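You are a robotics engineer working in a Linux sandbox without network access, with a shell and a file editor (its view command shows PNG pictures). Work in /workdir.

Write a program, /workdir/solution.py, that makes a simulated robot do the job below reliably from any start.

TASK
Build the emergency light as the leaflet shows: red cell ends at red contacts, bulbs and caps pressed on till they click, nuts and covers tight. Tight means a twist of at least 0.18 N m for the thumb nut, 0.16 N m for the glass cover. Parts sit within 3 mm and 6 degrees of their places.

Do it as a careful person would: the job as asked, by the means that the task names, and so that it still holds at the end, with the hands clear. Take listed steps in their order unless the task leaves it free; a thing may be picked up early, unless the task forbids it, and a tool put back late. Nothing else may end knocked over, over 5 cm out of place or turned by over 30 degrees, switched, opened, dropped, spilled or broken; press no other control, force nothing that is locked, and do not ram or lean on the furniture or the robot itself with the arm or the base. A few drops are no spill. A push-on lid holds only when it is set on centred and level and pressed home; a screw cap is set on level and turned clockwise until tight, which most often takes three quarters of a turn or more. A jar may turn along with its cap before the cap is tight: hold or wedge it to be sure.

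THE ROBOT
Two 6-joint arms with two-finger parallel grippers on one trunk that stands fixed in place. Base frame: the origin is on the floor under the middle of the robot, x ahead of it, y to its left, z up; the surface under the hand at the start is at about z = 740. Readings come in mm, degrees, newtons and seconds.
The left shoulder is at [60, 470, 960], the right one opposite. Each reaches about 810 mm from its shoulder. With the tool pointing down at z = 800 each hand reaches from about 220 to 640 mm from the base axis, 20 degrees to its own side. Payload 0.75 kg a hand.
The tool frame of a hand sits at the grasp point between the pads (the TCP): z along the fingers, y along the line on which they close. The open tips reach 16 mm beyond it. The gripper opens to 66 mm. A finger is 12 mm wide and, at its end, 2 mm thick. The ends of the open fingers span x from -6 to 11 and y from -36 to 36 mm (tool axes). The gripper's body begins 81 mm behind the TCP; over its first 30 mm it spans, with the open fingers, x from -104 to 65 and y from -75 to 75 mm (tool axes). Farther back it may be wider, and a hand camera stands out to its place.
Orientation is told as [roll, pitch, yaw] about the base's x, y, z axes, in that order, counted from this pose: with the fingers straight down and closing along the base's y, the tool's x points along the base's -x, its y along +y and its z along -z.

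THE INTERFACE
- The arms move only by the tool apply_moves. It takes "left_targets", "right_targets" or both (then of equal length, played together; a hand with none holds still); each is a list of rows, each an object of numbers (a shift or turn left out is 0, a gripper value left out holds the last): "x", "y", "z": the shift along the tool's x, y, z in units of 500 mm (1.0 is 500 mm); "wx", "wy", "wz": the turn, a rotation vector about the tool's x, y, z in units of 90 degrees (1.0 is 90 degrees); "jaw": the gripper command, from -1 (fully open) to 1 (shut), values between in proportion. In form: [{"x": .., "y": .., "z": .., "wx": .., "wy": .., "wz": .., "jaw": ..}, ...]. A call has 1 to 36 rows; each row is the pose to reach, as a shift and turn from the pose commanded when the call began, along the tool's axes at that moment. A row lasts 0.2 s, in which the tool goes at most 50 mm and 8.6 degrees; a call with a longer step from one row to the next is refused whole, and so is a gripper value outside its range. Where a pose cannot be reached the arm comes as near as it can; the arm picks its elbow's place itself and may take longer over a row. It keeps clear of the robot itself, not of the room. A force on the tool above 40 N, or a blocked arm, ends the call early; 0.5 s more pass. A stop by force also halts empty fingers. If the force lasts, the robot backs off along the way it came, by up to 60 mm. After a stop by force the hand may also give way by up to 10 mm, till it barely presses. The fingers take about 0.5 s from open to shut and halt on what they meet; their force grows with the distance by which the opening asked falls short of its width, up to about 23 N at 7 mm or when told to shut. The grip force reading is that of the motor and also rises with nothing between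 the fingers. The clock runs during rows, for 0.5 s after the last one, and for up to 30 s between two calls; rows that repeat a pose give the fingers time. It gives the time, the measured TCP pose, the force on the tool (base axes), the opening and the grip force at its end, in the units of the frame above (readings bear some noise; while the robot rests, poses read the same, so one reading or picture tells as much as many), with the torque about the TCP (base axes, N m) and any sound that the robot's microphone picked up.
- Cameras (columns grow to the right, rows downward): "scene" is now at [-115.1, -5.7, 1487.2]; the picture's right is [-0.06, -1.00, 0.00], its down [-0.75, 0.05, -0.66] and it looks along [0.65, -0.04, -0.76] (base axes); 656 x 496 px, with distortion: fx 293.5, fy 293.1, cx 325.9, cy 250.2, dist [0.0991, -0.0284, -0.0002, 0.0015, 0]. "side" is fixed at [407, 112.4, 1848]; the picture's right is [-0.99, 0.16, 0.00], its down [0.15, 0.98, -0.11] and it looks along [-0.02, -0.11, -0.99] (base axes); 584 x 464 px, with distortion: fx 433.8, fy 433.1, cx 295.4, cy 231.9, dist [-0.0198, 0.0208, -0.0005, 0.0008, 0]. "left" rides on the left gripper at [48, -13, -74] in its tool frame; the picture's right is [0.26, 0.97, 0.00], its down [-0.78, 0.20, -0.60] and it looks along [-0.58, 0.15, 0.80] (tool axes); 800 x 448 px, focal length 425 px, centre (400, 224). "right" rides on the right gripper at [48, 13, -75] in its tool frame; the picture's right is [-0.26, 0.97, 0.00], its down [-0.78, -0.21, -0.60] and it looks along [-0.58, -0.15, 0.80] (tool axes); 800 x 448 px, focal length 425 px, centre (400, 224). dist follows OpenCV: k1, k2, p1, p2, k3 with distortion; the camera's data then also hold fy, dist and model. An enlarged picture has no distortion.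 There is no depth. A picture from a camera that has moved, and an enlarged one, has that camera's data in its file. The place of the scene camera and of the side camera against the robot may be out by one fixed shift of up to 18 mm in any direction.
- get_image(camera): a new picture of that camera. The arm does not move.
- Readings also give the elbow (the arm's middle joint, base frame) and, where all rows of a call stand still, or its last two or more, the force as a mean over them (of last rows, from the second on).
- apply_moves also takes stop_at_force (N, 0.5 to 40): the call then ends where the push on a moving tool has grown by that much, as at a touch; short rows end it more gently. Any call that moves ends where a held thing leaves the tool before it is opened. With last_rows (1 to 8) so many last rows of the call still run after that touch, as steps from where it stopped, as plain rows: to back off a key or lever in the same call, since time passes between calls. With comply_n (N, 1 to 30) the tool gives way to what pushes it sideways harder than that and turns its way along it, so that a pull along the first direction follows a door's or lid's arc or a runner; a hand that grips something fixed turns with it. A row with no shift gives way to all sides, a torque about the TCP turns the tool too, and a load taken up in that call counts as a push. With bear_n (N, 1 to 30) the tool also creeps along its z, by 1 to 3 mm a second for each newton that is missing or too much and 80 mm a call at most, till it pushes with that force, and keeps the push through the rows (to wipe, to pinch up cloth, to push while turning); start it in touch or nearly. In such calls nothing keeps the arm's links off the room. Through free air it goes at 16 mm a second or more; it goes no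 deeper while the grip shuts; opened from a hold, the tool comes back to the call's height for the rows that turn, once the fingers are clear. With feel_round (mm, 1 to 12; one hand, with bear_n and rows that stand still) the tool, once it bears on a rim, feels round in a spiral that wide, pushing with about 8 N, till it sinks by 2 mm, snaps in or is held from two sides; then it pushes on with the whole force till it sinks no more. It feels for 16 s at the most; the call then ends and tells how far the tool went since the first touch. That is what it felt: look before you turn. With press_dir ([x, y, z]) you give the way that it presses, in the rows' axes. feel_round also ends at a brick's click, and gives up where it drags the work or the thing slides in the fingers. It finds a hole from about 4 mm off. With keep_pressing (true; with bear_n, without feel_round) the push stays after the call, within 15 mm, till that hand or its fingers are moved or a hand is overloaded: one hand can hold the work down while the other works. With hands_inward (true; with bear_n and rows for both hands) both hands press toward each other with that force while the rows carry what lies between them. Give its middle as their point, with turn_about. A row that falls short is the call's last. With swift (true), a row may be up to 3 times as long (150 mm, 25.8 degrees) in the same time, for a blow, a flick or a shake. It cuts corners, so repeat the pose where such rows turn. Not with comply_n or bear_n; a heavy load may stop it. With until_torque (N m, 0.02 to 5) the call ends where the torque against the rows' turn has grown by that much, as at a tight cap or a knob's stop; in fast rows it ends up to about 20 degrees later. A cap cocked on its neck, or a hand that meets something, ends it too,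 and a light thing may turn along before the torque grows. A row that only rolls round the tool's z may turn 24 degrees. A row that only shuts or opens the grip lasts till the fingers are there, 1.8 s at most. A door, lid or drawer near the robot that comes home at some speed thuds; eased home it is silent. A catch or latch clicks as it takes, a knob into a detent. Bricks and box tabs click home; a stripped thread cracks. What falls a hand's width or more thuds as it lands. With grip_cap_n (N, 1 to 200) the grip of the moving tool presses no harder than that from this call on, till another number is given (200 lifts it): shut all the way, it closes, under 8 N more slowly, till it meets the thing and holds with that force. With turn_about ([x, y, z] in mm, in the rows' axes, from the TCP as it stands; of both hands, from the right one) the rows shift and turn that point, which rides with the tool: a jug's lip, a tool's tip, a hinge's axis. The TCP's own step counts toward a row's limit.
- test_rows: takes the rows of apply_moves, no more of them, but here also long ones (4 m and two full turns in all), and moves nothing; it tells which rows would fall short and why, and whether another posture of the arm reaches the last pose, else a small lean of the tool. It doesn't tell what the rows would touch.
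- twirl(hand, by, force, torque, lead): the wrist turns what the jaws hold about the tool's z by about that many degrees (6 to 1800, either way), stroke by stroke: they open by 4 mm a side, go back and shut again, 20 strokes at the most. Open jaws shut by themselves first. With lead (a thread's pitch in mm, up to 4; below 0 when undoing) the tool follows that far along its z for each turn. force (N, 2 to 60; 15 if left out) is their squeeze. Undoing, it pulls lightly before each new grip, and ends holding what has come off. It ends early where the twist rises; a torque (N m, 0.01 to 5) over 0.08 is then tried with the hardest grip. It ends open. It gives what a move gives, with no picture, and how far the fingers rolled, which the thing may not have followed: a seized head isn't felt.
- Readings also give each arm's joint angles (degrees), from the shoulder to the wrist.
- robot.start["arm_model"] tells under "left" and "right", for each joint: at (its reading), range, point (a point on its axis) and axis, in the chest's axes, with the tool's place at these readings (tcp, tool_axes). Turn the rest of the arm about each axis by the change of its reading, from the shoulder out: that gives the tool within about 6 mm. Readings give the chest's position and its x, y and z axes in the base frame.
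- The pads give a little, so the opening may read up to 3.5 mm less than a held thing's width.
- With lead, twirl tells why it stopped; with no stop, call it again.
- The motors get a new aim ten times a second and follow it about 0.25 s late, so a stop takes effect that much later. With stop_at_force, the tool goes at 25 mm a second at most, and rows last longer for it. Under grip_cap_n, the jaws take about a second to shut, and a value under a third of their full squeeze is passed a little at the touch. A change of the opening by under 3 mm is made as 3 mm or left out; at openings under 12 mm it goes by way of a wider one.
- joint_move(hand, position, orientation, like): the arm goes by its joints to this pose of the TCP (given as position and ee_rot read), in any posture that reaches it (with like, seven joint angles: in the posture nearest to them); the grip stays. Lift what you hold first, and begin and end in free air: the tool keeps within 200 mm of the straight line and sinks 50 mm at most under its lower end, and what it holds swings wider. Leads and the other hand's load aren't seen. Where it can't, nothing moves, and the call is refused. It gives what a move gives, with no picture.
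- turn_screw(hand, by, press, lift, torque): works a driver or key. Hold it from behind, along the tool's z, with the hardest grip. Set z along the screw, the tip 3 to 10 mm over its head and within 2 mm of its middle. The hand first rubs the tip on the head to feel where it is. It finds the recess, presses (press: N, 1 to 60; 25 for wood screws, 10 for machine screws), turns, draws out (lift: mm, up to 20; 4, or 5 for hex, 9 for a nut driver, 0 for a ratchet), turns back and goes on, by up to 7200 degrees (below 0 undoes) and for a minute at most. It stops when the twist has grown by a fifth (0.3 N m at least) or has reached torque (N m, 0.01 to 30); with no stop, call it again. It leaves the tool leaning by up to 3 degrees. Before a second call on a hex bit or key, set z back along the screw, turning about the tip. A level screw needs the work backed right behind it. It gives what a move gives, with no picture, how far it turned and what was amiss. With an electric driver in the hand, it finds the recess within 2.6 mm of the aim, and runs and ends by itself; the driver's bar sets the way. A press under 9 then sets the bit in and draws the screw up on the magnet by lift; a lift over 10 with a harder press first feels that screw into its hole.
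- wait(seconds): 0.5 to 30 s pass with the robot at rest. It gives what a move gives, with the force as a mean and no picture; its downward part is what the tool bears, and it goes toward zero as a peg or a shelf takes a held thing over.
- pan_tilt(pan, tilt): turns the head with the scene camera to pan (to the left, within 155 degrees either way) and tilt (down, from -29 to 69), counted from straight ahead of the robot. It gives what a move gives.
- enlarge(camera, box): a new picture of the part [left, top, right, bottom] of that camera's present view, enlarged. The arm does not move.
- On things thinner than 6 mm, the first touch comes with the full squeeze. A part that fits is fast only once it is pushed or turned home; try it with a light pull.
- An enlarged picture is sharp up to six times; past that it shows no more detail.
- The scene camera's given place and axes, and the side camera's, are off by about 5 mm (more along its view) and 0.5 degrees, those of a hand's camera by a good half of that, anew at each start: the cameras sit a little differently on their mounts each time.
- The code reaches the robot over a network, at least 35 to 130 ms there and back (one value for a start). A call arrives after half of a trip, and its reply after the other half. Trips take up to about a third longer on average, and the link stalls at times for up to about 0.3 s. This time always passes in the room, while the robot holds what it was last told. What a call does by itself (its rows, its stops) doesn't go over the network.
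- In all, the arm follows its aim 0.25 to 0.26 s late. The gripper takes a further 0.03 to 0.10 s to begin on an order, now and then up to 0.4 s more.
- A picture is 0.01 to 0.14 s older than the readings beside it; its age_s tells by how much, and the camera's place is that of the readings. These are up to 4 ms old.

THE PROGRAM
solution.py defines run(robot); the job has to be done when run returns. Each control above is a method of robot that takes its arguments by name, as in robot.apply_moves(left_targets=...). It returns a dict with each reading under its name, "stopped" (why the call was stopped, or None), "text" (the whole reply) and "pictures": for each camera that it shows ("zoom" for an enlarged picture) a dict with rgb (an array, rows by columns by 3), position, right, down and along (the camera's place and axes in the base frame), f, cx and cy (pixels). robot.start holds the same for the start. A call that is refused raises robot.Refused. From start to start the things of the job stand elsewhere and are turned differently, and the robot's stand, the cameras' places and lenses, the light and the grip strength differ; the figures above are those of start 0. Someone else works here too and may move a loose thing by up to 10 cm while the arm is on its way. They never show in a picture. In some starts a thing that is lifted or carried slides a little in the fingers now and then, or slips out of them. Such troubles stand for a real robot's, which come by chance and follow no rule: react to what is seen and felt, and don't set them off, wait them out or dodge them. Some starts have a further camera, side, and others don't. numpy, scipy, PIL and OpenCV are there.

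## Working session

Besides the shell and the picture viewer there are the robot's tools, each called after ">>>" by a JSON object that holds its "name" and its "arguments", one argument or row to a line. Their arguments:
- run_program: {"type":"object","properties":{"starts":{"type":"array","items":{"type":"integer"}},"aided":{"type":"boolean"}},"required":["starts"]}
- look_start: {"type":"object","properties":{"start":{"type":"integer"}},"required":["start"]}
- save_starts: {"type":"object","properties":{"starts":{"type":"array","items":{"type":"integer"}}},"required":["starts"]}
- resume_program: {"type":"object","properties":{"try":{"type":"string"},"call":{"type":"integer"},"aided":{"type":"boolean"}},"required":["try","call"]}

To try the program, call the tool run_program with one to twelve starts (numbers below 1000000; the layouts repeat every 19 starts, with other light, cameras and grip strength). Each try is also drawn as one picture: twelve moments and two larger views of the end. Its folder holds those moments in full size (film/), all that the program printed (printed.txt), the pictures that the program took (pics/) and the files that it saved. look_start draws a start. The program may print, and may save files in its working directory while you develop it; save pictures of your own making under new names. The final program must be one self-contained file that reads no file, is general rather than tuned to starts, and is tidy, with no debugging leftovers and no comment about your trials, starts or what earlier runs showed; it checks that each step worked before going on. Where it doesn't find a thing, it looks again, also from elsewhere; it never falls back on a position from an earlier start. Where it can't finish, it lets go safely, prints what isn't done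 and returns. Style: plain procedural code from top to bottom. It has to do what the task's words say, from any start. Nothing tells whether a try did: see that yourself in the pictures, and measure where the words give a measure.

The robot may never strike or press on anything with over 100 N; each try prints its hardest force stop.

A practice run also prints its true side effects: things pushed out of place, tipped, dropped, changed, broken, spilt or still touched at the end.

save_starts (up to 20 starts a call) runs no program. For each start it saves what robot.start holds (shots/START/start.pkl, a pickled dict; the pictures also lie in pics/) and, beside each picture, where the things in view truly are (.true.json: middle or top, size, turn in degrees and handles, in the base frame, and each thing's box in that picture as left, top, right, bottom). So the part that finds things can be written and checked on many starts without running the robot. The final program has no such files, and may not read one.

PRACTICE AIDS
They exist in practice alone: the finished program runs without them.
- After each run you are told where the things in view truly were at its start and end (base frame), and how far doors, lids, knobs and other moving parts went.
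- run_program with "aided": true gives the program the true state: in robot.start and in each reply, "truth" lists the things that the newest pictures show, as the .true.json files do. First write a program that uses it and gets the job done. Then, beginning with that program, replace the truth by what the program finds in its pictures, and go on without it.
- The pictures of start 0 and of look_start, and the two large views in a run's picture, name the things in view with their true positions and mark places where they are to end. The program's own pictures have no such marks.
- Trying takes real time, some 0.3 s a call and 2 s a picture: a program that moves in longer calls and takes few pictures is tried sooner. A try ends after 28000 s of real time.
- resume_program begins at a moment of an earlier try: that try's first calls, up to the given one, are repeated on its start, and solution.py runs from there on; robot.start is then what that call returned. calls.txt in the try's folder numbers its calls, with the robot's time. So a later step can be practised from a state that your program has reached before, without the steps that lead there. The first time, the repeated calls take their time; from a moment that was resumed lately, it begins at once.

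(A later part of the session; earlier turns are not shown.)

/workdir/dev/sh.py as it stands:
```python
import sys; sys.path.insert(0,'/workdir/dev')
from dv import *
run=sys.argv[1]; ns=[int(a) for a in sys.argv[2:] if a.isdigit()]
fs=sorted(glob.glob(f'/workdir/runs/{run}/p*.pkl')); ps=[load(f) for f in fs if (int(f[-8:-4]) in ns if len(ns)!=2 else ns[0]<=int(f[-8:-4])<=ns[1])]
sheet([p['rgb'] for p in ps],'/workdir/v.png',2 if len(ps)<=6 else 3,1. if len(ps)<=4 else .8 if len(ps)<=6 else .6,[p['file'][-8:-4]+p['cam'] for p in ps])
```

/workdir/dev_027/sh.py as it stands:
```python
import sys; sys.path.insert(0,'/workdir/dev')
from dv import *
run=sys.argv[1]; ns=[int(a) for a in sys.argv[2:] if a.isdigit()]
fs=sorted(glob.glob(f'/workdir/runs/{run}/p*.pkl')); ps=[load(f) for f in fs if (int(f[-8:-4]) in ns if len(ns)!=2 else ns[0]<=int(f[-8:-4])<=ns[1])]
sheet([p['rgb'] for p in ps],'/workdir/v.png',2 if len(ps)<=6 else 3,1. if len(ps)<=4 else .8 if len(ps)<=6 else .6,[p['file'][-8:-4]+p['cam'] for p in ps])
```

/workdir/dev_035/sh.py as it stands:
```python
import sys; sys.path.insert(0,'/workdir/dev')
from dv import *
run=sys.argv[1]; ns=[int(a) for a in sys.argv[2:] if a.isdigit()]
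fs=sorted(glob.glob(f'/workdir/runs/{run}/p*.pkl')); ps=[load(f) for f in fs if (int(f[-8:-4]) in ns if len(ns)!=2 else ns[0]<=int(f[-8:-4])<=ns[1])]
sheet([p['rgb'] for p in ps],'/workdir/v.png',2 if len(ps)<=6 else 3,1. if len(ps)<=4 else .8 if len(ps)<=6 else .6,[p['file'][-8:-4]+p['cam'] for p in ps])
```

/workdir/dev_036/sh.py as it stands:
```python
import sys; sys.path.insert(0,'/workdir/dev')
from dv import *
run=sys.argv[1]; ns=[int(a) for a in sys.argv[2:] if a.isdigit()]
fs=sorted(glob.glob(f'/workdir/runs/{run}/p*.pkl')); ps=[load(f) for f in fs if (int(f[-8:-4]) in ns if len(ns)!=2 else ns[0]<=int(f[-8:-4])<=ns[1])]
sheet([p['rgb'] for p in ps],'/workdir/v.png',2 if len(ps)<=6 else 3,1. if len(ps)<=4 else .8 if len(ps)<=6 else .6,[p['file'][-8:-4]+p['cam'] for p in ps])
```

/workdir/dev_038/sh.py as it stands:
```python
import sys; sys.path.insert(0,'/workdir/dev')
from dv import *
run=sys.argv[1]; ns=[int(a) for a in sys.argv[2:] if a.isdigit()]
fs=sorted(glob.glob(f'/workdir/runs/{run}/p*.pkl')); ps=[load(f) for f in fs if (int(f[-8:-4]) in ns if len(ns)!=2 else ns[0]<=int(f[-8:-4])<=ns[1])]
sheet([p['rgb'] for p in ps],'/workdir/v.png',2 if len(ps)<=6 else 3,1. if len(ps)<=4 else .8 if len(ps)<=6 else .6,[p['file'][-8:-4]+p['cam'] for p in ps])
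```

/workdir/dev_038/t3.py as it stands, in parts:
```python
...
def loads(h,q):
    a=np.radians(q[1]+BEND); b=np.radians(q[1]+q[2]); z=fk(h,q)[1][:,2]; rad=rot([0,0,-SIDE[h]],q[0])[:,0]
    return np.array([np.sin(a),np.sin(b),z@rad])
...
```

```bash
cd /workdir && cat dev/p9*.py
```

```text
# ---------------------------------------------------------------- the job

def install(plan):
    """Brings the held thing to its seat, screws it on if it has a thread, and lets go."""
    hand, thing, name = plan['hand'], plan['thing'], plan['thing']['kind']
    seat = inverse(seat_pose(np.eye(4))) @ plan['goal']
    set_in(hand, seat)
    thing.update(seat=seat, thread=HEIGHTS[name][2], snug=False, fast=name not in TIGHT)
    if name in TIGHT:
        screw_on(hand, thing)
    release(hand)
    thing['pose'] = seat_pose(seat)
    if name in LEEWAY:
        check_seat(hand, thing, hand_view(hand))


def secure(thing):
    """Makes a thing fast that has been set in, and makes sure of its seat."""
    name = thing['kind']
    if name in LEEWAY:
        hand, T = plan_touch(thing, 50)
        pose = check_seat(hand, thing, hover(hand, T, name, 50))
        if not thing['sure']:
            unseat(thing, pose, 'does not sit in its place')
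    elif name in POCKETS:
        height = gauge(thing)
        if not -2 < height < 2.2:
            unseat(thing, shifted(thing['pose'], max(height, 0) * UP), 'does not stand in its pocket')
    elif not thing['fast']:
        plan = cheapest(plan_carry(hand, thing, alike(name, thing['pose']), True) for hand in HANDS)
        if plan['cost'] == np.inf:
            raise Trouble(f'no hand reaches the {name}')
        if grasp(dict(plan, pick=shifted(plan['pick'], thing['thread'] * UP))):
            screw_on(plan['hand'], thing)
            release(plan['hand'])
            thing['pose'] = seat_pose(thing['seat'])
    thing['sure'] = thing['fast']


def choose(name):
    """The next move for a kind of thing: to a seat, to a spot on the way there, or a slide of the housing towards the hands."""
    astray = bool(loose(name)[0].get('astray'))
    if slant(loose(name)[0]['pose']) > 9:
        return plan_righting(loose(name)[0])
    plan = plan_shift(name, 3.5) if world['slides'].count(name) < 2 and not astray else dict(cost=np.inf)
    if plan['cost'] < np.inf:
        world['slides'].append(name)
        return dict(plan, shift=True)
    goals = [T for seat in free_seats(name) for T in alike(name, seat_pose(seat))]
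    plan = cheapest(plan_carry(hand, thing, goals, name in PITCH) for hand in HANDS for thing in loose(name))
    plan['cost'] += 8 * astray
    if plan['cost'] > 7 and not plan.get('thing', {}).get('relayed'):
        plan = cheapest([plan, plan_relay(name, goals)])
    return plan


def muster(name):
    """Makes sure that all things of a kind are found. One that has fitted the survey badly may be toppled, and gets a closer look."""
    for thing in loose(name):
        if name in TOPPLING and thing['score'] < 0.8 and not thing.get('examined'):
            forget(thing)
            examine(name, thing['pose'][:3, 3] + 20 * UP)
    while len(things_of(name)) < KINDS[name]['count']:
        search(name)


def advance(name):
    muster(name)
    plan = choose(name)
    if plan['cost'] == np.inf:
        raise Trouble(f'the hands find no way to bring a {name} to its place')
    hand = plan['hand']
    note('=====', name, hand, 'shift' if 'shift' in plan else 'relay' if 'relay' in plan else '', plan['cost'], np.degrees(np.arccos(-plan['grip'][2, 2])), plan['thing']['pose'][:2, 3], plan['goal'][:2, 3], joints_for(hand, plan['goal'] @ plan['grip']))
    if name == 'front plate' and not ('shift' in plan or 'relay' in plan or plan['thing'].get('astray')):
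        check_work(hand, hover(hand, plan['goal'] @ plan['grip'], name, 50))
        plan['goal'] = seat_pose(seats(name)[0])
    if 'shift' in plan:
        shift_work(plan)
    elif grasp(plan):
        lift_off(hand)
        if 'relay' in plan:
            set_down(hand, plan['goal'])
            if slant(plan['goal']) < 9:
                plan['thing'].update(relayed=True, astray=False)
        else:
            install(plan)


def free_hands():
    """Puts back what a hand still holds and lifts the hands clear."""
    for hand in HANDS:
        arm, thing = arms[hand], arms[hand]['held']
        if thing and 'seat' not in thing and holding(hand):
            rise(hand)
            set_down(hand, arm['origin'])
        elif thing:
            seated_still = 'seat' in thing and (opening(hand) > 10 or thing is support())
            release(hand)
            if seated_still:
                move_work(levelled(support()['pose'], TABLE_Z + support()['seat'][2, 3]))
            else:
                forget(thing)
        elif tool(hand)[2, 3] < 880:
            rise(hand)


def unsure(name):
    return [thing for thing in things_of(name) if 'seat' in thing and not thing.get('sure')]


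def complete(name):
    """Fills all seats of one kind; after a setback it frees the hands, looks the table over and tries again."""
    setbacks, trouble = 0, None
    for _ in range(40):
        try:
            if trouble:
                free_hands()
                survey()
                trouble = None
            if unsure(name):
                secure(unsure(name)[0])
            elif free_seats(name):
                advance(name)
            else:
                return
        except Trouble as error:
            setbacks, trouble = setbacks + 1, error
            world['failed'] += [tool(hand) for hand in HANDS]
            note('TROUBLE', trouble)
            if setbacks > 7:
                raise
            print(f'Trying again: {trouble}.')
    raise Trouble(f'the {name} keeps getting away')


def withdraw():
    """Lets go of everything and moves the hands clear."""
    for _ in range(4):
        try:
            free_hands()
            for hand in HANDS:
                park(hand)
            return
        except Trouble as trouble:
            print(f'Withdrawing: {trouble}.')


def run(robot):
    wake(robot)
    try:
        get_bearings()
        for name in ORDER:
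            if name in ('cell', 'thumb nut'):
                survey()
            complete(name)
        print('The emergency light is built.')
    except Trouble as trouble:
        missing = [name for name in ORDER if free_seats(name) or unsure(name)]
        print(f"Stopped: {trouble}. Not done: {', '.join(missing)}.")
    withdraw()
```

```bash
cd /workdir && cat dev/p1*.py
```

```text
from itertools import islice, product

import cv2
import numpy as np
from scipy.optimize import least_squares
from scipy.spatial.transform import Rotation as Rot

# ---------------------------------------------------------------- poses and kinematics

HANDS = ('left', 'right')
SIDE = {'left': 1.0, 'right': -1.0}
SHOULDER = {hand: np.array([60.0, 470.0 * SIDE[hand], 960.0]) for hand in HANDS}
UPPER_ARM, FOREARM, PALM, ELBOW_BEND = 305.83, 300.05, 199.7, 11.22
TABLE_Z = 740.0
UP = np.array([0.0, 0.0, 1.0])
FINGERS_DOWN = np.diag([-1.0, 1.0, -1.0])

world = {}
arms = {hand: {} for hand in HANDS}


class Trouble(Exception):
    """A step has not worked."""


def turn(x=0.0, y=0.0, z=0.0):
    """The rotation matrix of a rotation vector in degrees."""
    return cv2.Rodrigues(np.radians([float(x), float(y), float(z)]))[0]


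def turn_of(R):
    return Rot.from_matrix(R).as_rotvec(degrees=True)


def frame(R=np.eye(3), p=(0, 0, 0)):
    T = np.eye(4)
    T[:3, :3], T[:3, 3] = R, p
    return T


def level(x, y, z, yaw=0.0):
    return frame(turn(z=yaw), (x, y, z))


def heading(T):
    return np.degrees(np.arctan2(T[1, 0] - T[0, 1], T[0, 0] + T[1, 1]))


def slant(T):
    return np.degrees(np.arccos(np.clip(T[2, 2], -1, 1)))


def inverse(T):
    return frame(T[:3, :3].T, -T[:3, :3].T @ T[:3, 3])


def carry(T, points):
    return np.asarray(points, float) @ T[:3, :3].T + T[:3, 3]


def nudged(T, change):
    """A pose shifted (mm) and turned (degrees) along and about the base's axes."""
    return frame(turn(*change[3:]) @ T[:3, :3], T[:3, 3] + change[:3])


def shifted(T, shift):
    return frame(T[:3, :3], T[:3, 3] + shift)


def gap_between(T, other):
    """The change that nudges the other pose into T."""
    return np.r_[T[:3, 3] - other[:3, 3], turn_of(T[:3, :3] @ other[:3, :3].T)]


def forward(hand, q):
    s = SIDE[hand]
    swing = turn(z=-s * q[0])
    upper, fore = swing @ turn(y=q[1] + ELBOW_BEND), swing @ turn(y=q[1] + q[2])
    R = fore @ turn(z=-s * q[3]) @ turn(y=q[4]) @ turn(z=-s * q[5])
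    return frame(R, SHOULDER[hand] + upper[:, 2] * UPPER_ARM + fore[:, 2] * FOREARM + R[:, 2] * PALM)


def backward(hand, T):
    s = SIDE[hand]
    wrist = T[:3, 3] - T[:3, 2] * PALM - SHOULDER[hand]
    bend = np.arccos(np.clip((wrist @ wrist - UPPER_ARM ** 2 - FOREARM ** 2) / (2 * UPPER_ARM * FOREARM), -1, 1))
    swing = np.arctan2(wrist[1], wrist[0])
    lean = np.arctan2(np.hypot(*wrist[:2]), wrist[2]) - np.arctan2(FOREARM * np.sin(bend), UPPER_ARM + FOREARM * np.cos(bend))
    M = (turn(z=np.degrees(swing)) @ turn(y=np.degrees(lean + bend))).T @ T[:3, :3]
    q = [-s * swing, lean, bend, -s * np.arctan2(M[1, 2], M[0, 2]), np.arccos(np.clip(M[2, 2], -1, 1)), -s * np.arctan2(M[2, 1], -M[2, 0])]
    return np.degrees(q) + (0, -ELBOW_BEND, ELBOW_BEND, 0, 0, 0)


def levers(hand, q, point=(0, 0, 0)):
    """How a point that rides with the tool shifts and turns for one degree of each joint."""
    ride = frame(p=point)
    return np.array([gap_between(forward(hand, q + 0.01 * e) @ ride, forward(hand, q) @ ride) / 0.01 for e in np.eye(6)]).T


def true_pose(hand, q, trim=None):
    """Where the tool truly is at these joint readings. The trim holds six joint offsets and a shift of the shoulder."""
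    trim = arms[hand]['trim'] if trim is None else trim
    return shifted(forward(hand, q + trim[:6]), trim[6:9])


def camera_mount(hand, trim=None):
    trim = arms[hand]['trim'] if trim is None else trim
    return nudged(arms[hand]['mount'], trim[9:])


def joints_for(hand, T):
    trim = arms[hand]['trim']
    return backward(hand, shifted(T, -trim[6:9])) - trim[:6]


def reachable(hand, T):
    q = joints_for(hand, T)
    return bool((q > (-100, -40, 30, -85, 12, -168)).all() and (q < (100, 69, 160, 85, 120, 168)).all())


# ---------------------------------------------------------------- moving the arms

STIFFNESS = np.array([0.75, 4.6, 4.0, 1.36, 0.65, 0.18])  # N m for each degree that a joint stays off its aim


def ask(control, **arguments):
    try:
        reply = getattr(world['robot'], control)(**arguments)
    except world['robot'].Refused as refusal:
        raise Trouble(f'the robot refused a call ({refusal})')
    if 'left_position' in reply:
        take_reading(reply)
    return reply


def take_reading(reply):
    """Notes the joint readings, made finer by the reading of the tool's pose, and any click."""
    world['reading'] = reply
    world['clicks'] += 'snap' in str(reply.get('heard'))
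    weight = np.array([0.5, 0.5, 0.5, 1, 1, 1])
    for hand in HANDS:
        q = np.delete(reply[hand + '_joint angles'], 2)
        J = levers(hand, q) * weight[:, None]
        arms[hand]['q'] = q + np.linalg.solve(J.T @ J + np.eye(6), J.T @ (gap_between(read_pose(hand), forward(hand, q)) * weight))


def read_pose(hand):
    angles = world['reading'][hand + '_ee_rot']
    return frame(Rot.from_euler('xyz', angles, degrees=True).as_matrix() @ FINGERS_DOWN, world['reading'][hand + '_position'])


def joints(hand):
    return arms[hand]['q']


def tool(hand):
    return true_pose(hand, joints(hand))


def opening(hand):
    return world['reading'][hand + '_finger_gap']


def play_of(hand, q):
    """By how much each joint stays off its aim when it turns up and when it turns down: sag, less or plus friction."""
    outward = forward(hand, q)[:3, 2] @ turn(z=-SIDE[hand] * q[0])[:, 0]
    elbow_load = np.sin(np.radians(q[1] + q[2])) + 0.4 * outward
    shoulder_load = np.sin(np.radians(q[1] + ELBOW_BEND)) + 0.7 * elbow_load
    return (np.array([-0.15, 0.2 * shoulder_load, 0.0, -0.1, -0.24, -0.15]),
            np.array([0.15, 1.4 * shoulder_load, 0.9 * elbow_load, 0.1, 0.16, 0.15]))


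def resting_aim(hand):
    """The aim under which no joint is about to slip either way."""
    return joints(hand) - np.mean(play_of(hand, joints(hand)), 0)


def infer_aim(hand, before):
    """In free air a joint rests within its play, and at its edge if it has just turned. That keeps the noted aim true."""
    q = joints(hand)
    rising, falling = play_of(hand, q)
    lag = np.clip(q - arms[hand]['aim'], rising, falling)
    moved = np.clip((np.abs(q - before) - 0.1) / 0.4, 0, 0.8)
    arms[hand]['aim'] = q - lag - (np.where(q > before, rising, falling) - lag) * moved


def send(hand, rows, aim, gap=None, **options):
    """Plays rows that end at the given aim; gives the reply."""
    if gap is not None:
        rows = [dict(row, jaw=float(np.clip(1 - gap / 33, -1, 1))) for row in rows]
    reply = ask('apply_moves', **{hand + '_targets': rows}, **options)
    astray = reply['stopped'] or 'out of reach' in reply['text'] or 'bear_n' in options
    arms[hand]['aim'] = joints(hand) if astray else np.array(aim)
    if 'left the tool' in str(reply['stopped']):
        raise Trouble(f'something has slipped out of the {hand} hand')
    return reply


def play(hand, path, gap=None, **options):
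    """Sends the arm's aim through a list of joint angles."""
    steps = [inverse(forward(hand, arms[hand]['aim'])) @ forward(hand, q) for q in path]
    rows = [dict(zip(('x', 'y', 'z', 'wx', 'wy', 'wz'), np.r_[T[:3, 3] / 500, turn_of(T[:3, :3]) / 90].tolist())) for T in steps]
    return send(hand, rows, path[-1], gap, **options)


def joint_path(hand, last, stride):
    """Even steps from the present aim to another one, the last of them twice."""
    first = arms[hand]['aim']
    count = rows_needed(hand, first, last, stride)
    return [first + (last - first) * (i + 1) / count for i in range(count)] + [last]


def rows_needed(hand, first, last, stride):
    poses = [forward(hand, first + (last - first) * s) for s in np.linspace(0, 1, 9)]
    steps = np.array([gap_between(a, b) for a, b in zip(poses, poses[1:])])
    return int(8 * max(np.linalg.norm(steps[:, :3], axis=1).max() / stride, np.linalg.norm(steps[:, 3:], axis=1).max() / 8)) + 1


def stagger(hand, goal, gap):
    """Turns shoulder and elbow by turns, the one that lifts the hand first, so that their friction doesn't add up."""
    first = joints(hand)
    count = int(np.abs(goal - first)[1:3].max() / 2.5) + 1
    step = (goal - first) / count
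    lead = 1 if step[1] < step[2] else 2
    for i in range(count):
        for joint, q in ((lead, first + step * i + (np.eye(6)[lead] - np.eye(6)[4]) * step[lead]), (3 - lead, first + step * (i + 1))):
            lag = np.where(np.where(np.isin(range(6), (1, 2)), step[joint], step) > 0, *play_of(hand, q))
            if play(hand, joint_path(hand, q - lag, 10), gap)['stopped']:
                raise Trouble(f'the {hand} hand was stopped')


def follow(hand, path, goal, gap):
    """Plays a path. The friction of a stretched arm can pass for a push and stop it; then it goes on more gently."""
    for i in range(0, len(path), 36):
        if play(hand, path[i:i + 36], gap)['stopped']:
            note('STOP', joints(hand), goal, np.array(world['reading'][hand + '_wrist_force']))
            return stagger(hand, goal, gap)


def travel(hand, T, gap=None):
    """A long move through free air, joint by joint."""
    goal, before = joints_for(hand, T), joints(hand)
    follow(hand, joint_path(hand, goal - np.where(goal > before, *play_of(hand, goal)), 42), goal, gap)
    infer_aim(hand, before)


def slide(hand, T, gap=None, stride=20.0, free=True):
    """A short straight move that takes up the play of each joint as it goes. Unless free, it may end in touch."""
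    before = now = joints(hand)
    start = tool(hand)
    change = gap_between(T, start)
    count = min(int(max(np.linalg.norm(change[:3]) / stride, np.linalg.norm(change[3:]) / 5)) + 1, 35)
    path, lag = [], now - arms[hand]['aim']
    for i in range(count):
        q = joints_for(hand, nudged(start, change * (i + 1) / count))
        lag = lag + (np.where(q > now, *play_of(hand, q)) - lag) * np.clip(np.abs(q - now) / 0.15, 0, 0.9)
        path.append(q - lag)
        now = q
    follow(hand, path + path[-1:], now, gap)
    if free:
        infer_aim(hand, before)


def settle(hand, T, within, tries):
    """Corrects the tool's place until the readings say that it is there."""
    for _ in range(tries):
        if np.linalg.norm(gap_between(T, tool(hand)) * (1, 1, 0.6, 1, 1, 1)) < within:
            return
        slide(hand, T)


def lead(hand, q, point, force):
    """By how much each joint's aim has to be set off for a point of the tool to push with that force."""
    return force @ np.degrees(levers(hand, q + arms[hand]['trim'][:6], point)[:3]) / 1000 / STIFFNESS


def tow(hand, T):
    """Drags the held thing over the table, taking some of its weight. While it lags the pull grows, up to a limit."""
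    pull, way = 5.0, gap_between(T, tool(hand))[:2]
    for _ in range(45):
        before, miss = tool(hand), gap_between(T, tool(hand))[:3] * (1, 1, 0)
        distance = np.linalg.norm(miss)
        if miss[:2] @ way < 6 * np.linalg.norm(way) or pull > 13:
            return
        q = joints_for(hand, shifted(T, -miss * max(1 - 10 / distance, 0)))
        aim = q - np.where(q > joints(hand), *play_of(hand, q)) + lead(hand, q, (0, 0, 0), pull * miss / distance + 3 * UP)
        stopped = play(hand, joint_path(hand, aim, 15))['stopped']
        note('tow', miss, pull, np.array(world['reading'][hand + '_wrist_force']), gap_between(tool(hand), T)[2:], bool(stopped))
        pull += np.clip((8 - np.linalg.norm(gap_between(tool(hand), before)[:2])) / 5, -1.5, 1.5)


def bear_down(hand, q, point, force):
    """Presses straight down from a posture with a point of the tool."""
    rising, falling = play_of(hand, q)
    aim = q - np.where(np.isin(range(6), (1, 2)), rising, (rising + falling) / 2) + lead(hand, q, point, -force * UP)
    play(hand, joint_path(hand, aim, 6) + [aim])


def relax(hand):
    play(hand, joint_path(hand, resting_aim(hand), 15))


def roll(hand, by, step, sink=0.0, **options):
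    """Rolls the tool clockwise by so many degrees, while it sinks along its axis."""
    shares = np.linspace(0, 1, int(abs(by) / step) + 2)[1:]
    aim = backward(hand, forward(hand, arms[hand]['aim']) @ frame(p=sink * UP)) - np.eye(6)[5] * SIDE[hand] * by
    return send(hand, [dict(wz=by * share / 90, z=sink * share / 500) for share in shares.tolist()], aim, **options)


def set_jaws(hand, gap):
    play(hand, [arms[hand]['aim']] * 3, gap)
    return opening(hand)


def wake(robot):
    """Reads how the cameras sit on the hands; they are trimmed later."""
    world.update(robot=robot, scene=robot.start['pictures']['scene'], scene_shift=np.zeros(3), things=[], clicks=0, slides=[], misses=[], failed=[])
    take_reading(robot.start)
    for hand in HANDS:
        picture = robot.start['pictures'][hand]
        arms[hand].update(trim=np.zeros(15), mount=inverse(read_pose(hand)) @ camera_pose(picture), aim=resting_aim(hand), held=None)


def camera_pose(picture):
    axes = np.c_[picture['right'], picture['down'], picture['along']]
    return frame(Rot.from_matrix(axes).as_matrix(), picture['position'])
```

```bash
cd /workdir && awk '$1>=495 && $1<=560' runs/043_start49/notes.txt | cut -c1-170; python dev/sh.py 043_start49 512 533; ls runs/043_start49 | head -60
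```

```text
495 t1018 in hand 0.79 [-0.4 -0.2 1.2 0.2 0.7 -0.2] 24.20 8 0.00 0
497 t1024 in hand 0.75 [0.2 -0.1 -0.6 -0.1 0.3 0.1] 24.20 16 0.70 0
499 t1027 down [0.9 -0.6 0.6 -0.1 -0.1 0.0]
502 t1031 ===== thumb nut left  1.15 0.00 [267.3 262.7] [433.5 125.4] [44.0 41.3 76.0 -3.4 62.8 -2.8]
502 t1031 route 2 23.50
505 t1036 hover thumb nut 0.79 [-1.3 0.6 -0.2 0.0 0.0 -0.0]
511 t1044 closed 24.70 25.60 [0.2 -0.4 -2.3 -0.0 -0.1 0.2] 32.90
513 t1045 in hand 0.85 [-0.0 0.0 -0.5 0.3 0.2 -0.0] 24.70 4 0.00 0
515 t1048 work 0.87 [0.5 -0.7 0.2 0.2 -0.0 -0.3]
517 t1049 work 0.91 [0.7 -0.2 -0.7 -0.1 0.1 0.2]
518 t1051 in 0 [-0.2 0.6 17.0 0.2 -0.1 -0.2] [0.4 -0.5 7.0 0.1 -0.0 -0.2] [-1.9 0.8 7.8]
520 t1055 stroke -159.57 5.56 [-1.8 -9.2 11.9 0.8 -0.5] -0.02 False
523 t1060 work 0.72 [-0.5 -0.3 0.5 0.0 -0.4 0.0]
526 t1064 TROUBLE the left hand has no proper hold of the thumb nut
533 t1073 survey work 0.91
533 t1073 survey ((glaver [467.0 -441.0] 0.97) (bululb [429.0 -321.0] 0.94) (glaver [366.0 -444.0] 0.67) (bululb [349.0 -242.0] 0.63) (reftor [604.0 -383.0] 0.94) (reftor
537 t1087 search [460.0 0.0 740.0] 18
545 t1107 examined thumb nut [444.7 102.6 770.0] 0.09 [476.5 58.2 799.2] 148.62
549 t1124 search [460.0 190.0 740.0] 18
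557 t1143 examined thumb nut [466.8 45.6 770.0] 0.14 [470.1 86.7 822.5] 175.02
calls.txt
film
film.png
log.jsonl
notes.txt
p0457.pkl
p0458.pkl
p0459.pkl
p0461.pkl
p0463.pkl
p0465.pkl
p0468.pkl
p0470.pkl
p0476.pkl
p0479.pkl
p0488.pkl
p0495.pkl
p0497.pkl
p0505.pkl
p0513.pkl
p0515.pkl
p0517.pkl
p0523.pkl
p0531.pkl
p0532.pkl
p0533.pkl
p0535.pkl
p0537.pkl
p0539.pkl
p0541.pkl
p0543.pkl
p0545.pkl
p0547.pkl
p0549.pkl
p0551.pkl
p0553.pkl
p0555.pkl
p0557.pkl
p0560.pkl
p0562.pkl
p0564.pkl
p0566.pkl
p0568.pkl
p0570.pkl
p0572.pkl
p0574.pkl
p0576.pkl
p0578.pkl
p0581.pkl
p0583.pkl
p0585.pkl
p0587.pkl
p0590.pkl
p0592.pkl
p0594.pkl
p0596.pkl
p0599.pkl
p0601.pkl
p0603.pkl
p0605.pkl
```

View /workdir/v.png

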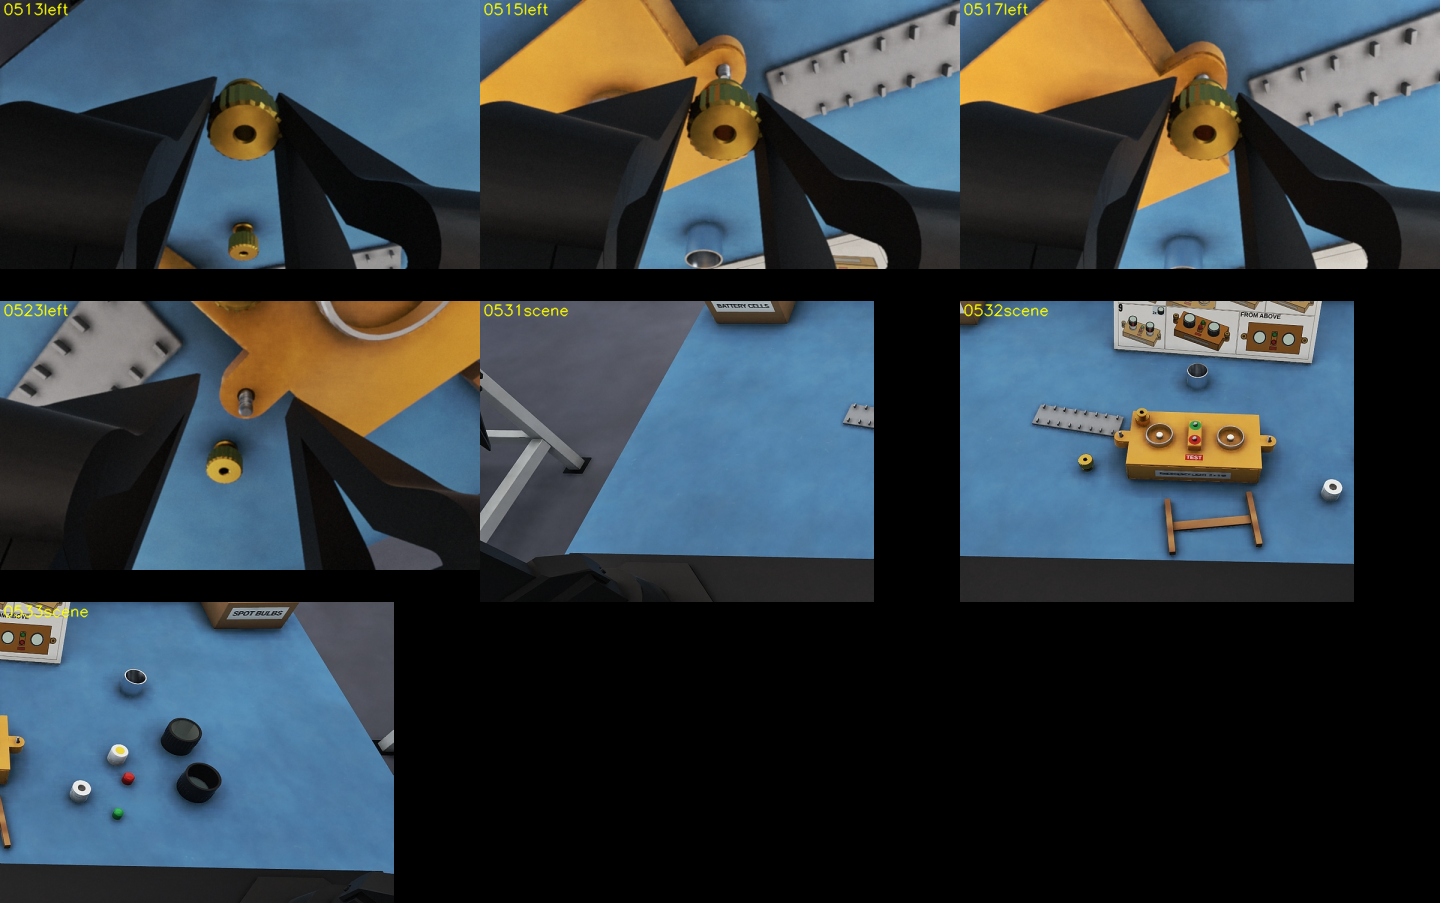

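```bash
cd /workdir && python - <<'E'
import json
for l in open('runs/043_start49/log.jsonl'):
    d=json.loads(l)
    if 517<=d.get('n',-1)<=527:
        print(json.dumps(d)[:900]); print()
E
cat dev/harness.py
```

```text
{"n": 517, "name": "get_image", "tag": "", "kw": {"camera": "left"}, "aim": {"left": [44.01734087092552, 39.96026814799147, 73.97972979020233, -4.0360529712519035, 64.82522283059578, -2.824739484744942], "right": [-46.54770873299565, -5.823839775749591, 115.188579497208, -2.398689764749692, 70.48553201852927, -16.727080667603126]}, "r": {"stopped": null, "text": "taken", "taken": ""}}

{"n": 518, "name": "apply_moves", "tag": "", "kw": {"left_targets": {"n": 4, "last": {"x": 0.009144589865626641, "y": -0.003812735711524283, "z": 0.035093905224845914, "wx": 0.00417463488020802, "wy": 0.008074538112201402, "wz": -0.0023319252805427642}}}, "aim": {"left": [44.01734087092552, 39.96026814799147, 73.97972979020233, -4.0360529712519035, 64.82522283059578, -2.824739484744942], "right": [-46.54770873299565, -5.823839775749591, 115.188579497208, -2.398689764749692, 70.48553201852927, -16.727080667603126]}, "r": {"stopped": null, "text": "time: 1050.6\nleft_position: [436.0, 121.7, 814.0]\nleft_ee_rot: [3.5, 0.2, -48.6]\nleft_wrist_force: [-1.9, 0.8, 7.8]\nleft_torque: [0.13, 0.26, 0.07]\nleft_finger_gap: 24.2\nleft_gripper_force: 32.9\nleft_joint angles: [44.2, 41.4, 0.0, 74.8, -3.9, 63.9, -2.7]\nleft_elbow: [234.0, 301.0, 1146.0]\nright_position: [268.0, -700.4, 960.9]\nright_e

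{"n": 519, "name": "apply_moves", "tag": "", "kw": {"left_targets": {"n": 2, "last": {"x": -0.009692971183044904, "y": -0.0007950819354008445, "z": -0.026382826564654578, "wx": -0.002758161719214223, "wy": -0.010947603882023638, "wz": 0.0026234597107740267}}}, "aim": {"left": [43.93980656951485, 41.213070813504515, 75.33353868717245, -3.7422032221111623, 62.9637083454524, -2.662765769601726], "right": [-46.54770873299565, -5.823839775749591, 115.188579497208, -2.398689764749692, 70.48553201852927, -16.727080667603126]}, "r": {"stopped": null, "text": "time: 1051.7\nleft_position: [438.4, 119.6, 819.2]\nleft_ee_rot: [3.6, 0.0, -48.5]\nleft_wrist_force: [-9.3, 9.8, -0.2]\nleft_torque: [-0.18, -0.28, -0.09]\nleft_finger_gap: 24.2\nleft_gripper_force: 33.2\nleft_joint angles: [44.2, 41.4, 0.0, 73.6, -3.9, 64.8, -2.7]\nleft_elbow: [234.0, 301.0, 1146.0]\nright_position: [268.0, -700.4, 960.9]

{"n": 520, "name": "apply_moves", "tag": "", "kw": {"left_targets": {"n": 9, "last": {"wz": 1.74775584972802, "z": 0.0008738779248640099}}, "until_torque": 0.1}, "aim": {"left": [44.17727492457849, 40.25757149493763, 74.37205110878294, -3.90827005574669, 63.89489266416713, -2.701973524478214], "right": [-46.54770873299565, -5.823839775749591, 115.188579497208, -2.398689764749692, 70.48553201852927, -16.727080667603126]}, "r": {"stopped": null, "text": "time: 1055.3\nleft_position: [432.8, 113.9, 818.9]\nleft_ee_rot: [-3.1, 1.4, 153.8]\nleft_wrist_force: [1.9, -4.9, 1.6]\nleft_torque: [0.12, 0.06, -0.02]\nleft_finger_gap: 24.2\nleft_gripper_force: 33.2\nleft_joint angles: [45.0, 41.3, 0.0, 73.9, -3.8, 64.5, -159.6]\nleft_elbow: [232.2, 298.1, 1145.9]\nright_position: [268.0, -700.4, 960.9]\nright_ee_rot: [-2.0, 1.2, -29.0]\nright_wrist_force: [0.4, -0.1, -0.3]\nright_torque: [0.03, 0.02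, 

{"n": 521, "name": "apply_moves", "tag": "", "kw": {"left_targets": {"n": 3, "last": {"x": 0.0, "y": 0.0, "z": 0.0, "wx": 0.0, "wy": 0.0, "wz": 0.0, "jaw": -0.1393939393939394}}}, "aim": {"left": [44.174282380504366, 40.29798001468009, 74.38777824482565, -3.9100649291467287, 63.838702201008886, -159.9987594874665], "right": [-46.54770873299565, -5.823839775749591, 115.188579497208, -2.398689764749692, 70.48553201852927, -16.727080667603126]}, "r": {"stopped": null, "text": "time: 1056.7\nleft_position: [438.7, 120.0, 818.8]\nleft_ee_rot: [-3.1, 1.4, 154.2]\nleft_wrist_force: [6.6, -6.0, 0.8]\nleft_mean force: [4.71, -5.25, 0.74]\nleft_torque: [0.22, 0.23, 0.03]\nleft_finger_gap: 37.2\nleft_gripper_force: 0.0\nleft_joint angles: [44.1, 41.3, 0.0, 73.9, -3.8, 64.4, -160.2]\nleft_elbow: [233.8, 301.0, 1146.1]\nright_position: [268.0, -700.4, 960.9]\nright_ee_rot: [-2.0, 1.2, -29.0]\nright_w

{"n": 522, "name": "apply_moves", "tag": "", "kw": {"left_targets": {"n": 14, "last": {"wz": -3.555541772082961, "z": 0.0}}}, "aim": {"left": [44.174282380504366, 40.29798001468009, 74.38777824482565, -3.9100649291467287, 63.838702201008886, -159.9987594874665], "right": [-46.54770873299565, -5.823839775749591, 115.188579497208, -2.398689764749692, 70.48553201852927, -16.727080667603126]}, "r": {"stopped": null, "text": "time: 1060.2\nleft_position: [438.2, 121.0, 817.7]\nleft_ee_rot: [-3.4, -1.2, 113.7]\nleft_wrist_force: [-1.2, 1.7, -0.2]\nleft_torque: [-0.12, 0.01, 0.05]\nleft_finger_gap: 37.2\nleft_gripper_force: 0.0\nleft_joint angles: [44.1, 41.3, 0.0, 74.2, -4.0, 64.3, 159.5]\nleft_elbow: [233.8, 301.0, 1146.1]\nright_position: [268.0, -700.4, 960.9]\nright_ee_rot: [-2.0, 1.2, -29.0]\nright_wrist_force: [-0.4, 0.2, 1.0]\nright_torque: [0.01, 0.0, -0.02]\nright_finger_gap: 65.8\nri

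{"n": 523, "name": "get_image", "tag": "", "kw": {"camera": "left"}, "aim": {"left": [44.174282380504366, 40.297980014680086, 74.38777824482567, -3.9100649291467295, 63.8387022010089, 160.0], "right": [-46.54770873299565, -5.823839775749591, 115.188579497208, -2.398689764749692, 70.48553201852927, -16.727080667603126]}, "r": {"stopped": null, "text": "taken", "taken": ""}}

{"n": 524, "name": "apply_moves", "tag": "", "kw": {"left_targets": {"n": 2, "last": {"x": -0.009671043296805579, "y": 0.004869312783579858, "z": 0.017200874810361255, "wx": -0.010417124360698396, "wy": -0.011570310634446048, "wz": 0.006034355564883113}}}, "aim": {"left": [44.174282380504366, 40.297980014680086, 74.38777824482567, -3.9100649291467295, 63.8387022010089, 160.0], "right": [-46.54770873299565, -5.823839775749591, 115.188579497208, -2.398689764749692, 70.48553201852927, -16.727080667603126]}, "r": {"stopped": null, "text": "time: 1061.4\nleft_position: [435.5, 121.7, 815.2]\nleft_ee_rot: [-3.0, -1.3, 113.6]\nleft_wrist_force: [-2.6, 2.2, 3.6]\nleft_torque: [0.01, -0.17, -0.08]\nleft_finger_gap: 37.2\nleft_gripper_force: 0.0\nleft_joint angles: [44.1, 41.3, 0.0, 74.6, -3.6, 64.2, 159.2]\nleft_elbow: [233.8, 301.0, 1146.1]\nright_position: [268.0, -700.4, 960.9]\nright_ee_rot: 

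{"n": 525, "name": "apply_moves", "tag": "", "kw": {"left_targets": {"n": 2, "last": {"x": -0.0034445410512387725, "y": 0.0006979731817981473, "z": 0.0053629381655568974, "wx": -0.0026728745126944407, "wy": -0.0030157558199129064, "wz": -0.0009639469271116534}}}, "aim": {"left": [43.98090337548887, 40.95826715182333, 74.64861049205106, -3.5010319433964567, 64.0339800652421, 159.0876431453375], "right": [-46.54770873299565, -5.823839775749591, 115.188579497208, -2.398689764749692, 70.48553201852927, -16.727080667603126]}, "r": {"stopped": null, "text": "time: 1062.5\nleft_position: [434.4, 123.7, 812.2]\nleft_ee_rot: [-2.6, -1.6, 113.5]\nleft_wrist_force: [-6.3, 4.7, 2.1]\nleft_torque: [-0.12, -0.29, -0.02]\nleft_finger_gap: 37.2\nleft_gripper_force: 0.1\nleft_joint angles: [44.0, 41.4, 0.0, 75.2, -3.4, 63.9, 158.9]\nleft_elbow: [235.0, 301.1, 1146.0]\nright_position: [268.0, -700.4, 960.

{"n": 526, "name": "apply_moves", "tag": "", "kw": {"left_targets": {"n": 3, "last": {"x": 0.0, "y": 0.0, "z": 0.0, "wx": 0.0, "wy": 0.0, "wz": 0.0, "jaw": 1.0}}}, "aim": {"left": [43.87130089733119, 41.09934912086, 75.12571061810841, -3.345818171417623, 63.856654911980776, 158.89069800685056], "right": [-46.54770873299565, -5.823839775749591, 115.188579497208, -2.398689764749692, 70.48553201852927, -16.727080667603126]}, "r": {"stopped": null, "text": "time: 1064.0\nleft_position: [434.2, 124.1, 811.6]\nleft_ee_rot: [-2.6, -1.7, 113.5]\nleft_wrist_force: [-7.1, 6.7, 2.1]\nleft_mean force: [-6.53, 6.08, 2.4]\nleft_torque: [-0.27, -0.25, -0.04]\nleft_finger_gap: 5.2\nleft_gripper_force: 33.7\nleft_joint angles: [43.9, 41.4, 0.0, 75.1, -3.3, 64.0, 158.8]\nleft_elbow: [235.1, 301.1, 1145.1]\nright_position: [268.0, -700.4, 960.9]\nright_ee_rot: [-2.0, 1.2, -29.0]\nright_wrist_force: [-1.0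, 

{"n": 527, "name": "apply_moves", "tag": "", "kw": {"left_targets": {"n": 2, "last": {"x": 0.006324521188073476, "y": -0.0026155564351784052, "z": -0.017495671173858453, "wx": 0.003991524188524049, "wy": 0.009935773521513645, "wz": 0.0004657479668342406}}}, "aim": {"left": [43.87130089733119, 41.09934912086, 75.12571061810841, -3.345818171417623, 63.856654911980776, 158.89069800685056], "right": [-46.54770873299565, -5.823839775749591, 115.188579497208, -2.398689764749692, 70.48553201852927, -16.727080667603126]}, "r": {"stopped": null, "text": "time: 1065.0\nleft_position: [434.2, 124.1, 811.7]\nleft_ee_rot: [-2.5, -1.8, 113.5]\nleft_wrist_force: [-8.5, 6.7, -5.3]\nleft_torque: [-0.23, -0.37, -0.05]\nleft_finger_gap: 5.2\nleft_gripper_force: 33.1\nleft_joint angles: [43.9, 41.5, 0.0, 75.1, -3.4, 64.1, 158.8]\nleft_elbow: [235.1, 301.1, 1145.1]\nright_position: [268.0, -700.4, 960.9]\nri


# ======== development harness
import json as _json, pickle as _pickle, time as _time
np.set_printoptions(precision=2, suppress=True, linewidth=200)
DEV = dict(n=0, tag='', t0=_time.time())
class Spy:
    def __init__(self, robot):
        self.robot, self.start, self.Refused = robot, robot.start, robot.Refused
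    def __getattr__(self, name):
        def f(**kw):
            try:
                r = getattr(self.robot, name)(**kw)
            except self.Refused as e:
                open('log.jsonl', 'a').write(_json.dumps(dict(n=DEV['n'], name=name, refused=str(e)))+'\n'); raise
            DEV['n'] += 1
            if 'truth' in r: DEV['truth'] = r['truth']
            kw2 = {k: (dict(n=len(v), last=v[-1]) if k.endswith('_targets') else v) for k, v in kw.items()}
            open('log.jsonl', 'a').write(_json.dumps(dict(n=DEV['n'], name=name, tag=DEV['tag'], kw=kw2, aim={h: arms[h].get('aim') for h in HANDS},
                r={k: v for k, v in r.items() if k not in ('pictures', 'truth')}), default=lambda o: np.asarray(o).tolist())+'\n')
            if name in ('get_image', 'enlarge'):
                p = r['pictures']['zoom' if name == 'enlarge' else kw['camera']]
                _pickle.dump(dict(p, rgb=cv2.imencode('.jpg', p['rgb'], [cv2.IMWRITE_JPEG_QUALITY, 97, cv2.IMWRITE_JPEG_SAMPLING_FACTOR, cv2.IMWRITE_JPEG_SAMPLING_FACTOR_444])[1], cam=kw['camera'], tag=DEV['tag'], truth=r.get('truth'), things=world.get('things'), arms={h: {k: v for k, v in arms[h].items()} for h in HANDS},
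                    r={k: v for k, v in (r if 'left_position' in r else world['reading']).items() if k not in ('pictures', 'text', 'truth', 'arm_model')}), open(f"p{DEV['n']:04d}.pkl", 'wb'))
            return r
        return f
def _fmt(a):
    if isinstance(a, (float, np.floating)): return '%.2f' % a
    if isinstance(a, np.ndarray): return '[' + ' '.join('%.1f' % x for x in a.ravel()) + ']'
    if isinstance(a, (list, tuple)): return '(' + ' '.join(_fmt(x) for x in a) + ')'
    return str(a)
def note(*a):
    open('notes.txt', 'a').write('%d t%.0f ' % (DEV['n'], world['reading']['time']) + ' '.join(_fmt(x) for x in a) + '\n')
def checkpoint(name):
    _pickle.dump((DEV['n'], {k: v for k, v in world.items() if k not in ('robot', 'reading')}, arms), open(f'state_{name}.pkl', 'wb')); note('CHECKPOINT', name)
def restore(robot, path):
    n, w, a = _pickle.load(open(path, 'rb')); DEV['n'] = n
    world.update(w); world.update(robot=Spy(robot), reading=robot.start)
    for h in HANDS: arms[h].update(a[h]); arms[h].setdefault('held', None)
    world.setdefault('clicks', 0); world.setdefault('slides', []); world.setdefault('misses', []); world.setdefault('failed', []); world.setdefault('scene', world.get('cam')); take_reading(robot.start)
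def tell(hand, what=''):
    r = world['reading']; note(what, 'F', np.array(r[hand + '_wrist_force']), 'M', np.array(r[hand + '_torque']) * 100, 'gap', r[hand + '_finger_gap'], r['stopped'], '|', ' '.join(l for l in r['text'].split('\n') if not l.startswith(('left_', 'right_', 'left joints', 'right joints', 'time', 'chest', 'head')))[:260])
def truth_of(hand, thing):
    hand_view(hand); T = [t for t in DEV.get('truth') or [] if thing['kind'] in t['name']]; H = [t for t in DEV.get('truth') or [] if 'housing' in t['name']]
    if T and H:
        t = min(T, key=lambda t: np.linalg.norm(np.array(t['centre']) - thing['pose'][:3, 3])); Hp = level(*H[0]['centre'][:2], 740, H[0]['yaw'])
        note('TRUTH', thing['kind'], carry(inverse(Hp), t['centre']), 'foot', t['foot_top_z'][0] - 740, t['foot_top_z'][1] - 740, 'yaw', t['yaw'] - H[0]['yaw'], 'tilt', t['tilt'])
def restore_at(robot, run, state, call):
    restore(robot, f'/workdir/runs/{run}/state_{state}.pkl'); DEV['n'] = call
    d = next(d for d in map(_json.loads, open(f'/workdir/runs/{run}/log.jsonl')) if d['n'] == call + 1)
    for h in HANDS: arms[h]['aim'] = np.array(d['aim'][h])
def restore_pic(robot, run, call):
    import glob
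    p = _pickle.load(open([f for f in sorted(glob.glob(f'/workdir/runs/{run}/p*.pkl')) if int(f[-8:-4]) <= call][-1], 'rb'))
    restore_at(robot, run, p['tag'].split()[0], call); world['things'] = p['things']; DEV['tag'] = p['tag']; checkpoint(p['tag'].split()[0]); return p['tag']
def go_on(name, last=None):
    try:
        survey()
        for k in ORDER[ORDER.index(name):ORDER.index(last or ORDER[-1]) + 1]: complete(k)
    except Trouble as t: print('Stopped', t)
    withdraw(); note('END')
```

```bash
cd /workdir && cat > dev/t61.py <<'E'
import json,sys,numpy as np
np.set_printoptions(precision=2,suppress=True,linewidth=200)
run,a,b,h=sys.argv[1],int(sys.argv[2]),int(sys.argv[3]),sys.argv[4]
L=[json.loads(l) for l in open(f'/workdir/runs/{run}/log.jsonl')]
prev=None
for d,e in zip(L,L[1:]):
    if a<=d['n']<=b and d['name']=='apply_moves' and h+'_targets' in d['kw']:
        r=d['r']; q=np.delete(r[h+'_joint angles'],2)
        print(d['n'],d['kw'][h+'_targets']['n'],q,'lag',q-np.array(e['aim'][h]),np.array(r[h+'_position']),np.array(r[h+'_wrist_force']),r['stopped'], [k for k in d['kw'] if 'targ' not in k])
E
python dev/t61.py 043_start49 496 527 left; sed -n 1,5p runs/043_start49/calls.txt; grep -n "^51[0-9]\|^ *51[0-9]" runs/043_start49/calls.txt | cut -c1-200
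```

```text
496 24 [  24.2   51.2   73.3   33.3   90.  -138.1] lag [ 0.15  0.25  0.55 -0.12 -0.22  0.12] [401.5 196.2 794. ] [-13.5   5.4   3.7] None []
498 3 [  24.2   55.2   72.    33.4   88.1 -139.7] lag [ 0.03  0.31  0.54 -0.14  0.15  0.12] [401.6 195.9 764.6] [-12.2   6.2   5.1] None []
499 3 [  24.2   56.3   71.3   33.5   87.7 -140.3] lag [-0.05  0.12  0.29 -0.08  0.32  0.21] [401.9 195.2 757.2] [-15.4   7.7  12.5] None []
500 2 [  24.3   56.3   71.1   33.5   87.9 -140.3] lag [ 0.07  1.09 -0.01 -0.03  0.12 -0.02] [402.8 194.4 758. ] [-8.6  3.6  1.2] None []
501 3 [  24.3   56.3   71.    33.6   87.9 -140.3] lag [ 0.07  1.09 -0.11  0.07  0.12 -0.02] [403.2 193.9 758.3] [-1.5  1.  -1. ] None []
502 4 [  24.3   51.6   71.7   33.6   91.3 -138.3] lag [ 0.07  1.88 -0.05  0.11 -0.24 -0.18] [404.1 193.6 798.5] [12.7 -7.2 -8.6] None []
503 11 [ 35.4  26.8 101.2  14.5  69.  -66.5] lag [-0.19  1.45 -0.02  0.09  0.16 -0.08] [334.2 217.5 829.6] [11.6 -8.4 -4.3] None []
504 9 [ 46.5  11.  132.   -3.8  37.3   1.4] lag [-0.11  1.11 -0.01  0.09  0.18 -0.13] [269.4 261.4 804.1] [ 6.8 -6.9 -6.2] None []
506 2 [ 47.   13.6 132.6  -3.7  33.7   1.6] lag [-0.09  0.2  -0.03 -0.1   0.14 -0.02] [266.8 258.7 788.8] [ 1.6 -1.3  5.8] None []
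507 2 [ 46.7  14.1 133.   -3.7  32.8   1.5] lag [ 0.17  0.21  0.04 -0.1   0.11  0.15] [267.  260.7 785. ] [ 0.5 -1.3  5.3] None []
508 3 [ 46.3  18.3 133.   -3.5  28.8   0.8] lag [0.09 0.18 0.18 0.03 0.12 0.07] [267.4 261.6 763.3] [-0.3 -2.5  5.1] None []
509 2 [ 46.4  19.2 133.   -3.5  28.4   0.9] lag [-0.13  0.22  0.29  0.07  0.19 -0.17] [266.1 262.1 758.4] [-2.1  3.8  5.1] None []
510 2 [ 46.7  19.2 133.   -3.8  27.9   1.7] lag [-0.14  1.15  0.3   0.03  0.13 -0.12] [266.6 259.6 758.6] [ 3.9 -3.5 -7.1] None []
511 3 [ 46.8  19.2 133.   -3.8  27.9   1.9] lag [-0.04  1.15  0.3   0.03  0.13  0.08] [266.4 259.1 758.9] [ 2.1 -1.7 -1.5] None []
512 4 [ 47.2  11.1 132.7  -3.9  36.5   2.2] lag [-0.03  1.13  0.56 -0.1  -0.22  0.01] [265.  260.7 801.7] [  0.7   0.4 -10.1] None []
514 8 [44.2 38.2 75.1 -3.7 66.4 -2.5] lag [ 0.17  0.27  0.86 -0.11 -0.2   0.12] [433.5 123.4 841. ] [-11.8  10.6   0.5] None []
516 2 [44.2 40.3 74.8 -4.  65.  -2.7] lag [0.18 0.34 0.82 0.04 0.17 0.12] [435.4 122.9 824.1] [-9.8  8.6  2.4] None []
518 4 [44.2 41.4 74.8 -3.9 63.9 -2.7] lag [ 0.26  0.19 -0.53 -0.16  0.94 -0.04] [436.  121.7 814. ] [-1.9  0.8  7.8] None []
519 2 [44.2 41.4 73.6 -3.9 64.8 -2.7] lag [ 0.02  1.14 -0.77  0.01  0.91  0.  ] [438.4 119.6 819.2] [-9.3  9.8 -0.2] None []
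520 9 [  45.    41.3   73.9   -3.8   64.5 -159.6] lag [ 0.83  1.   -0.49  0.11  0.66  0.4 ] [432.8 113.9 818.9] [ 1.9 -4.9  1.6] None ['until_torque']
521 3 [  44.1   41.3   73.9   -3.8   64.4 -160.2] lag [-0.07  1.   -0.49  0.11  0.56 -0.2 ] [438.7 120.  818.8] [ 6.6 -6.   0.8] None []
522 14 [ 44.1  41.3  74.2  -4.   64.3 159.5] lag [-0.07  1.   -0.19 -0.09  0.46 -0.5 ] [438.2 121.  817.7] [-1.2  1.7 -0.2] None []
524 2 [ 44.1  41.3  74.6  -3.6  64.2 159.2] lag [ 0.12  0.34 -0.05 -0.1   0.17  0.11] [435.5 121.7 815.2] [-2.6  2.2  3.6] None []
525 2 [ 44.   41.4  75.2  -3.4  63.9 158.9] lag [ 0.13  0.3   0.07 -0.05  0.04  0.01] [434.4 123.7 812.2] [-6.3  4.7  2.1] None []
526 3 [ 43.9  41.4  75.1  -3.3  64.  158.8] lag [ 0.03  0.3  -0.03  0.05  0.14 -0.09] [434.2 124.1 811.6] [-7.1  6.7  2.1] None []
527 2 [ 43.9  41.5  75.1  -3.4  64.1 158.8] lag [-0.02  1.18  0.36 -0.07  0.05 -0.03] [434.2 124.1 811.7] [-8.5  6.7 -5.3] None []
1 5.2 s apply_moves
2 8.9 s apply_moves
3 9.2 s enlarge
4 9.4 s enlarge
5 9.5 s enlarge
510:510 1042.2 s apply_moves
511:511 1043.6 s apply_moves
512:512 1045.0 s apply_moves
513:513 1045.2 s get_image
514:514 1047.6 s apply_moves
515:515 1047.7 s get_image
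516:516 1048.9 s apply_moves
517:517 1049.0 s get_image
518:518 1050.6 s apply_moves
519:519 1051.7 s apply_moves
```

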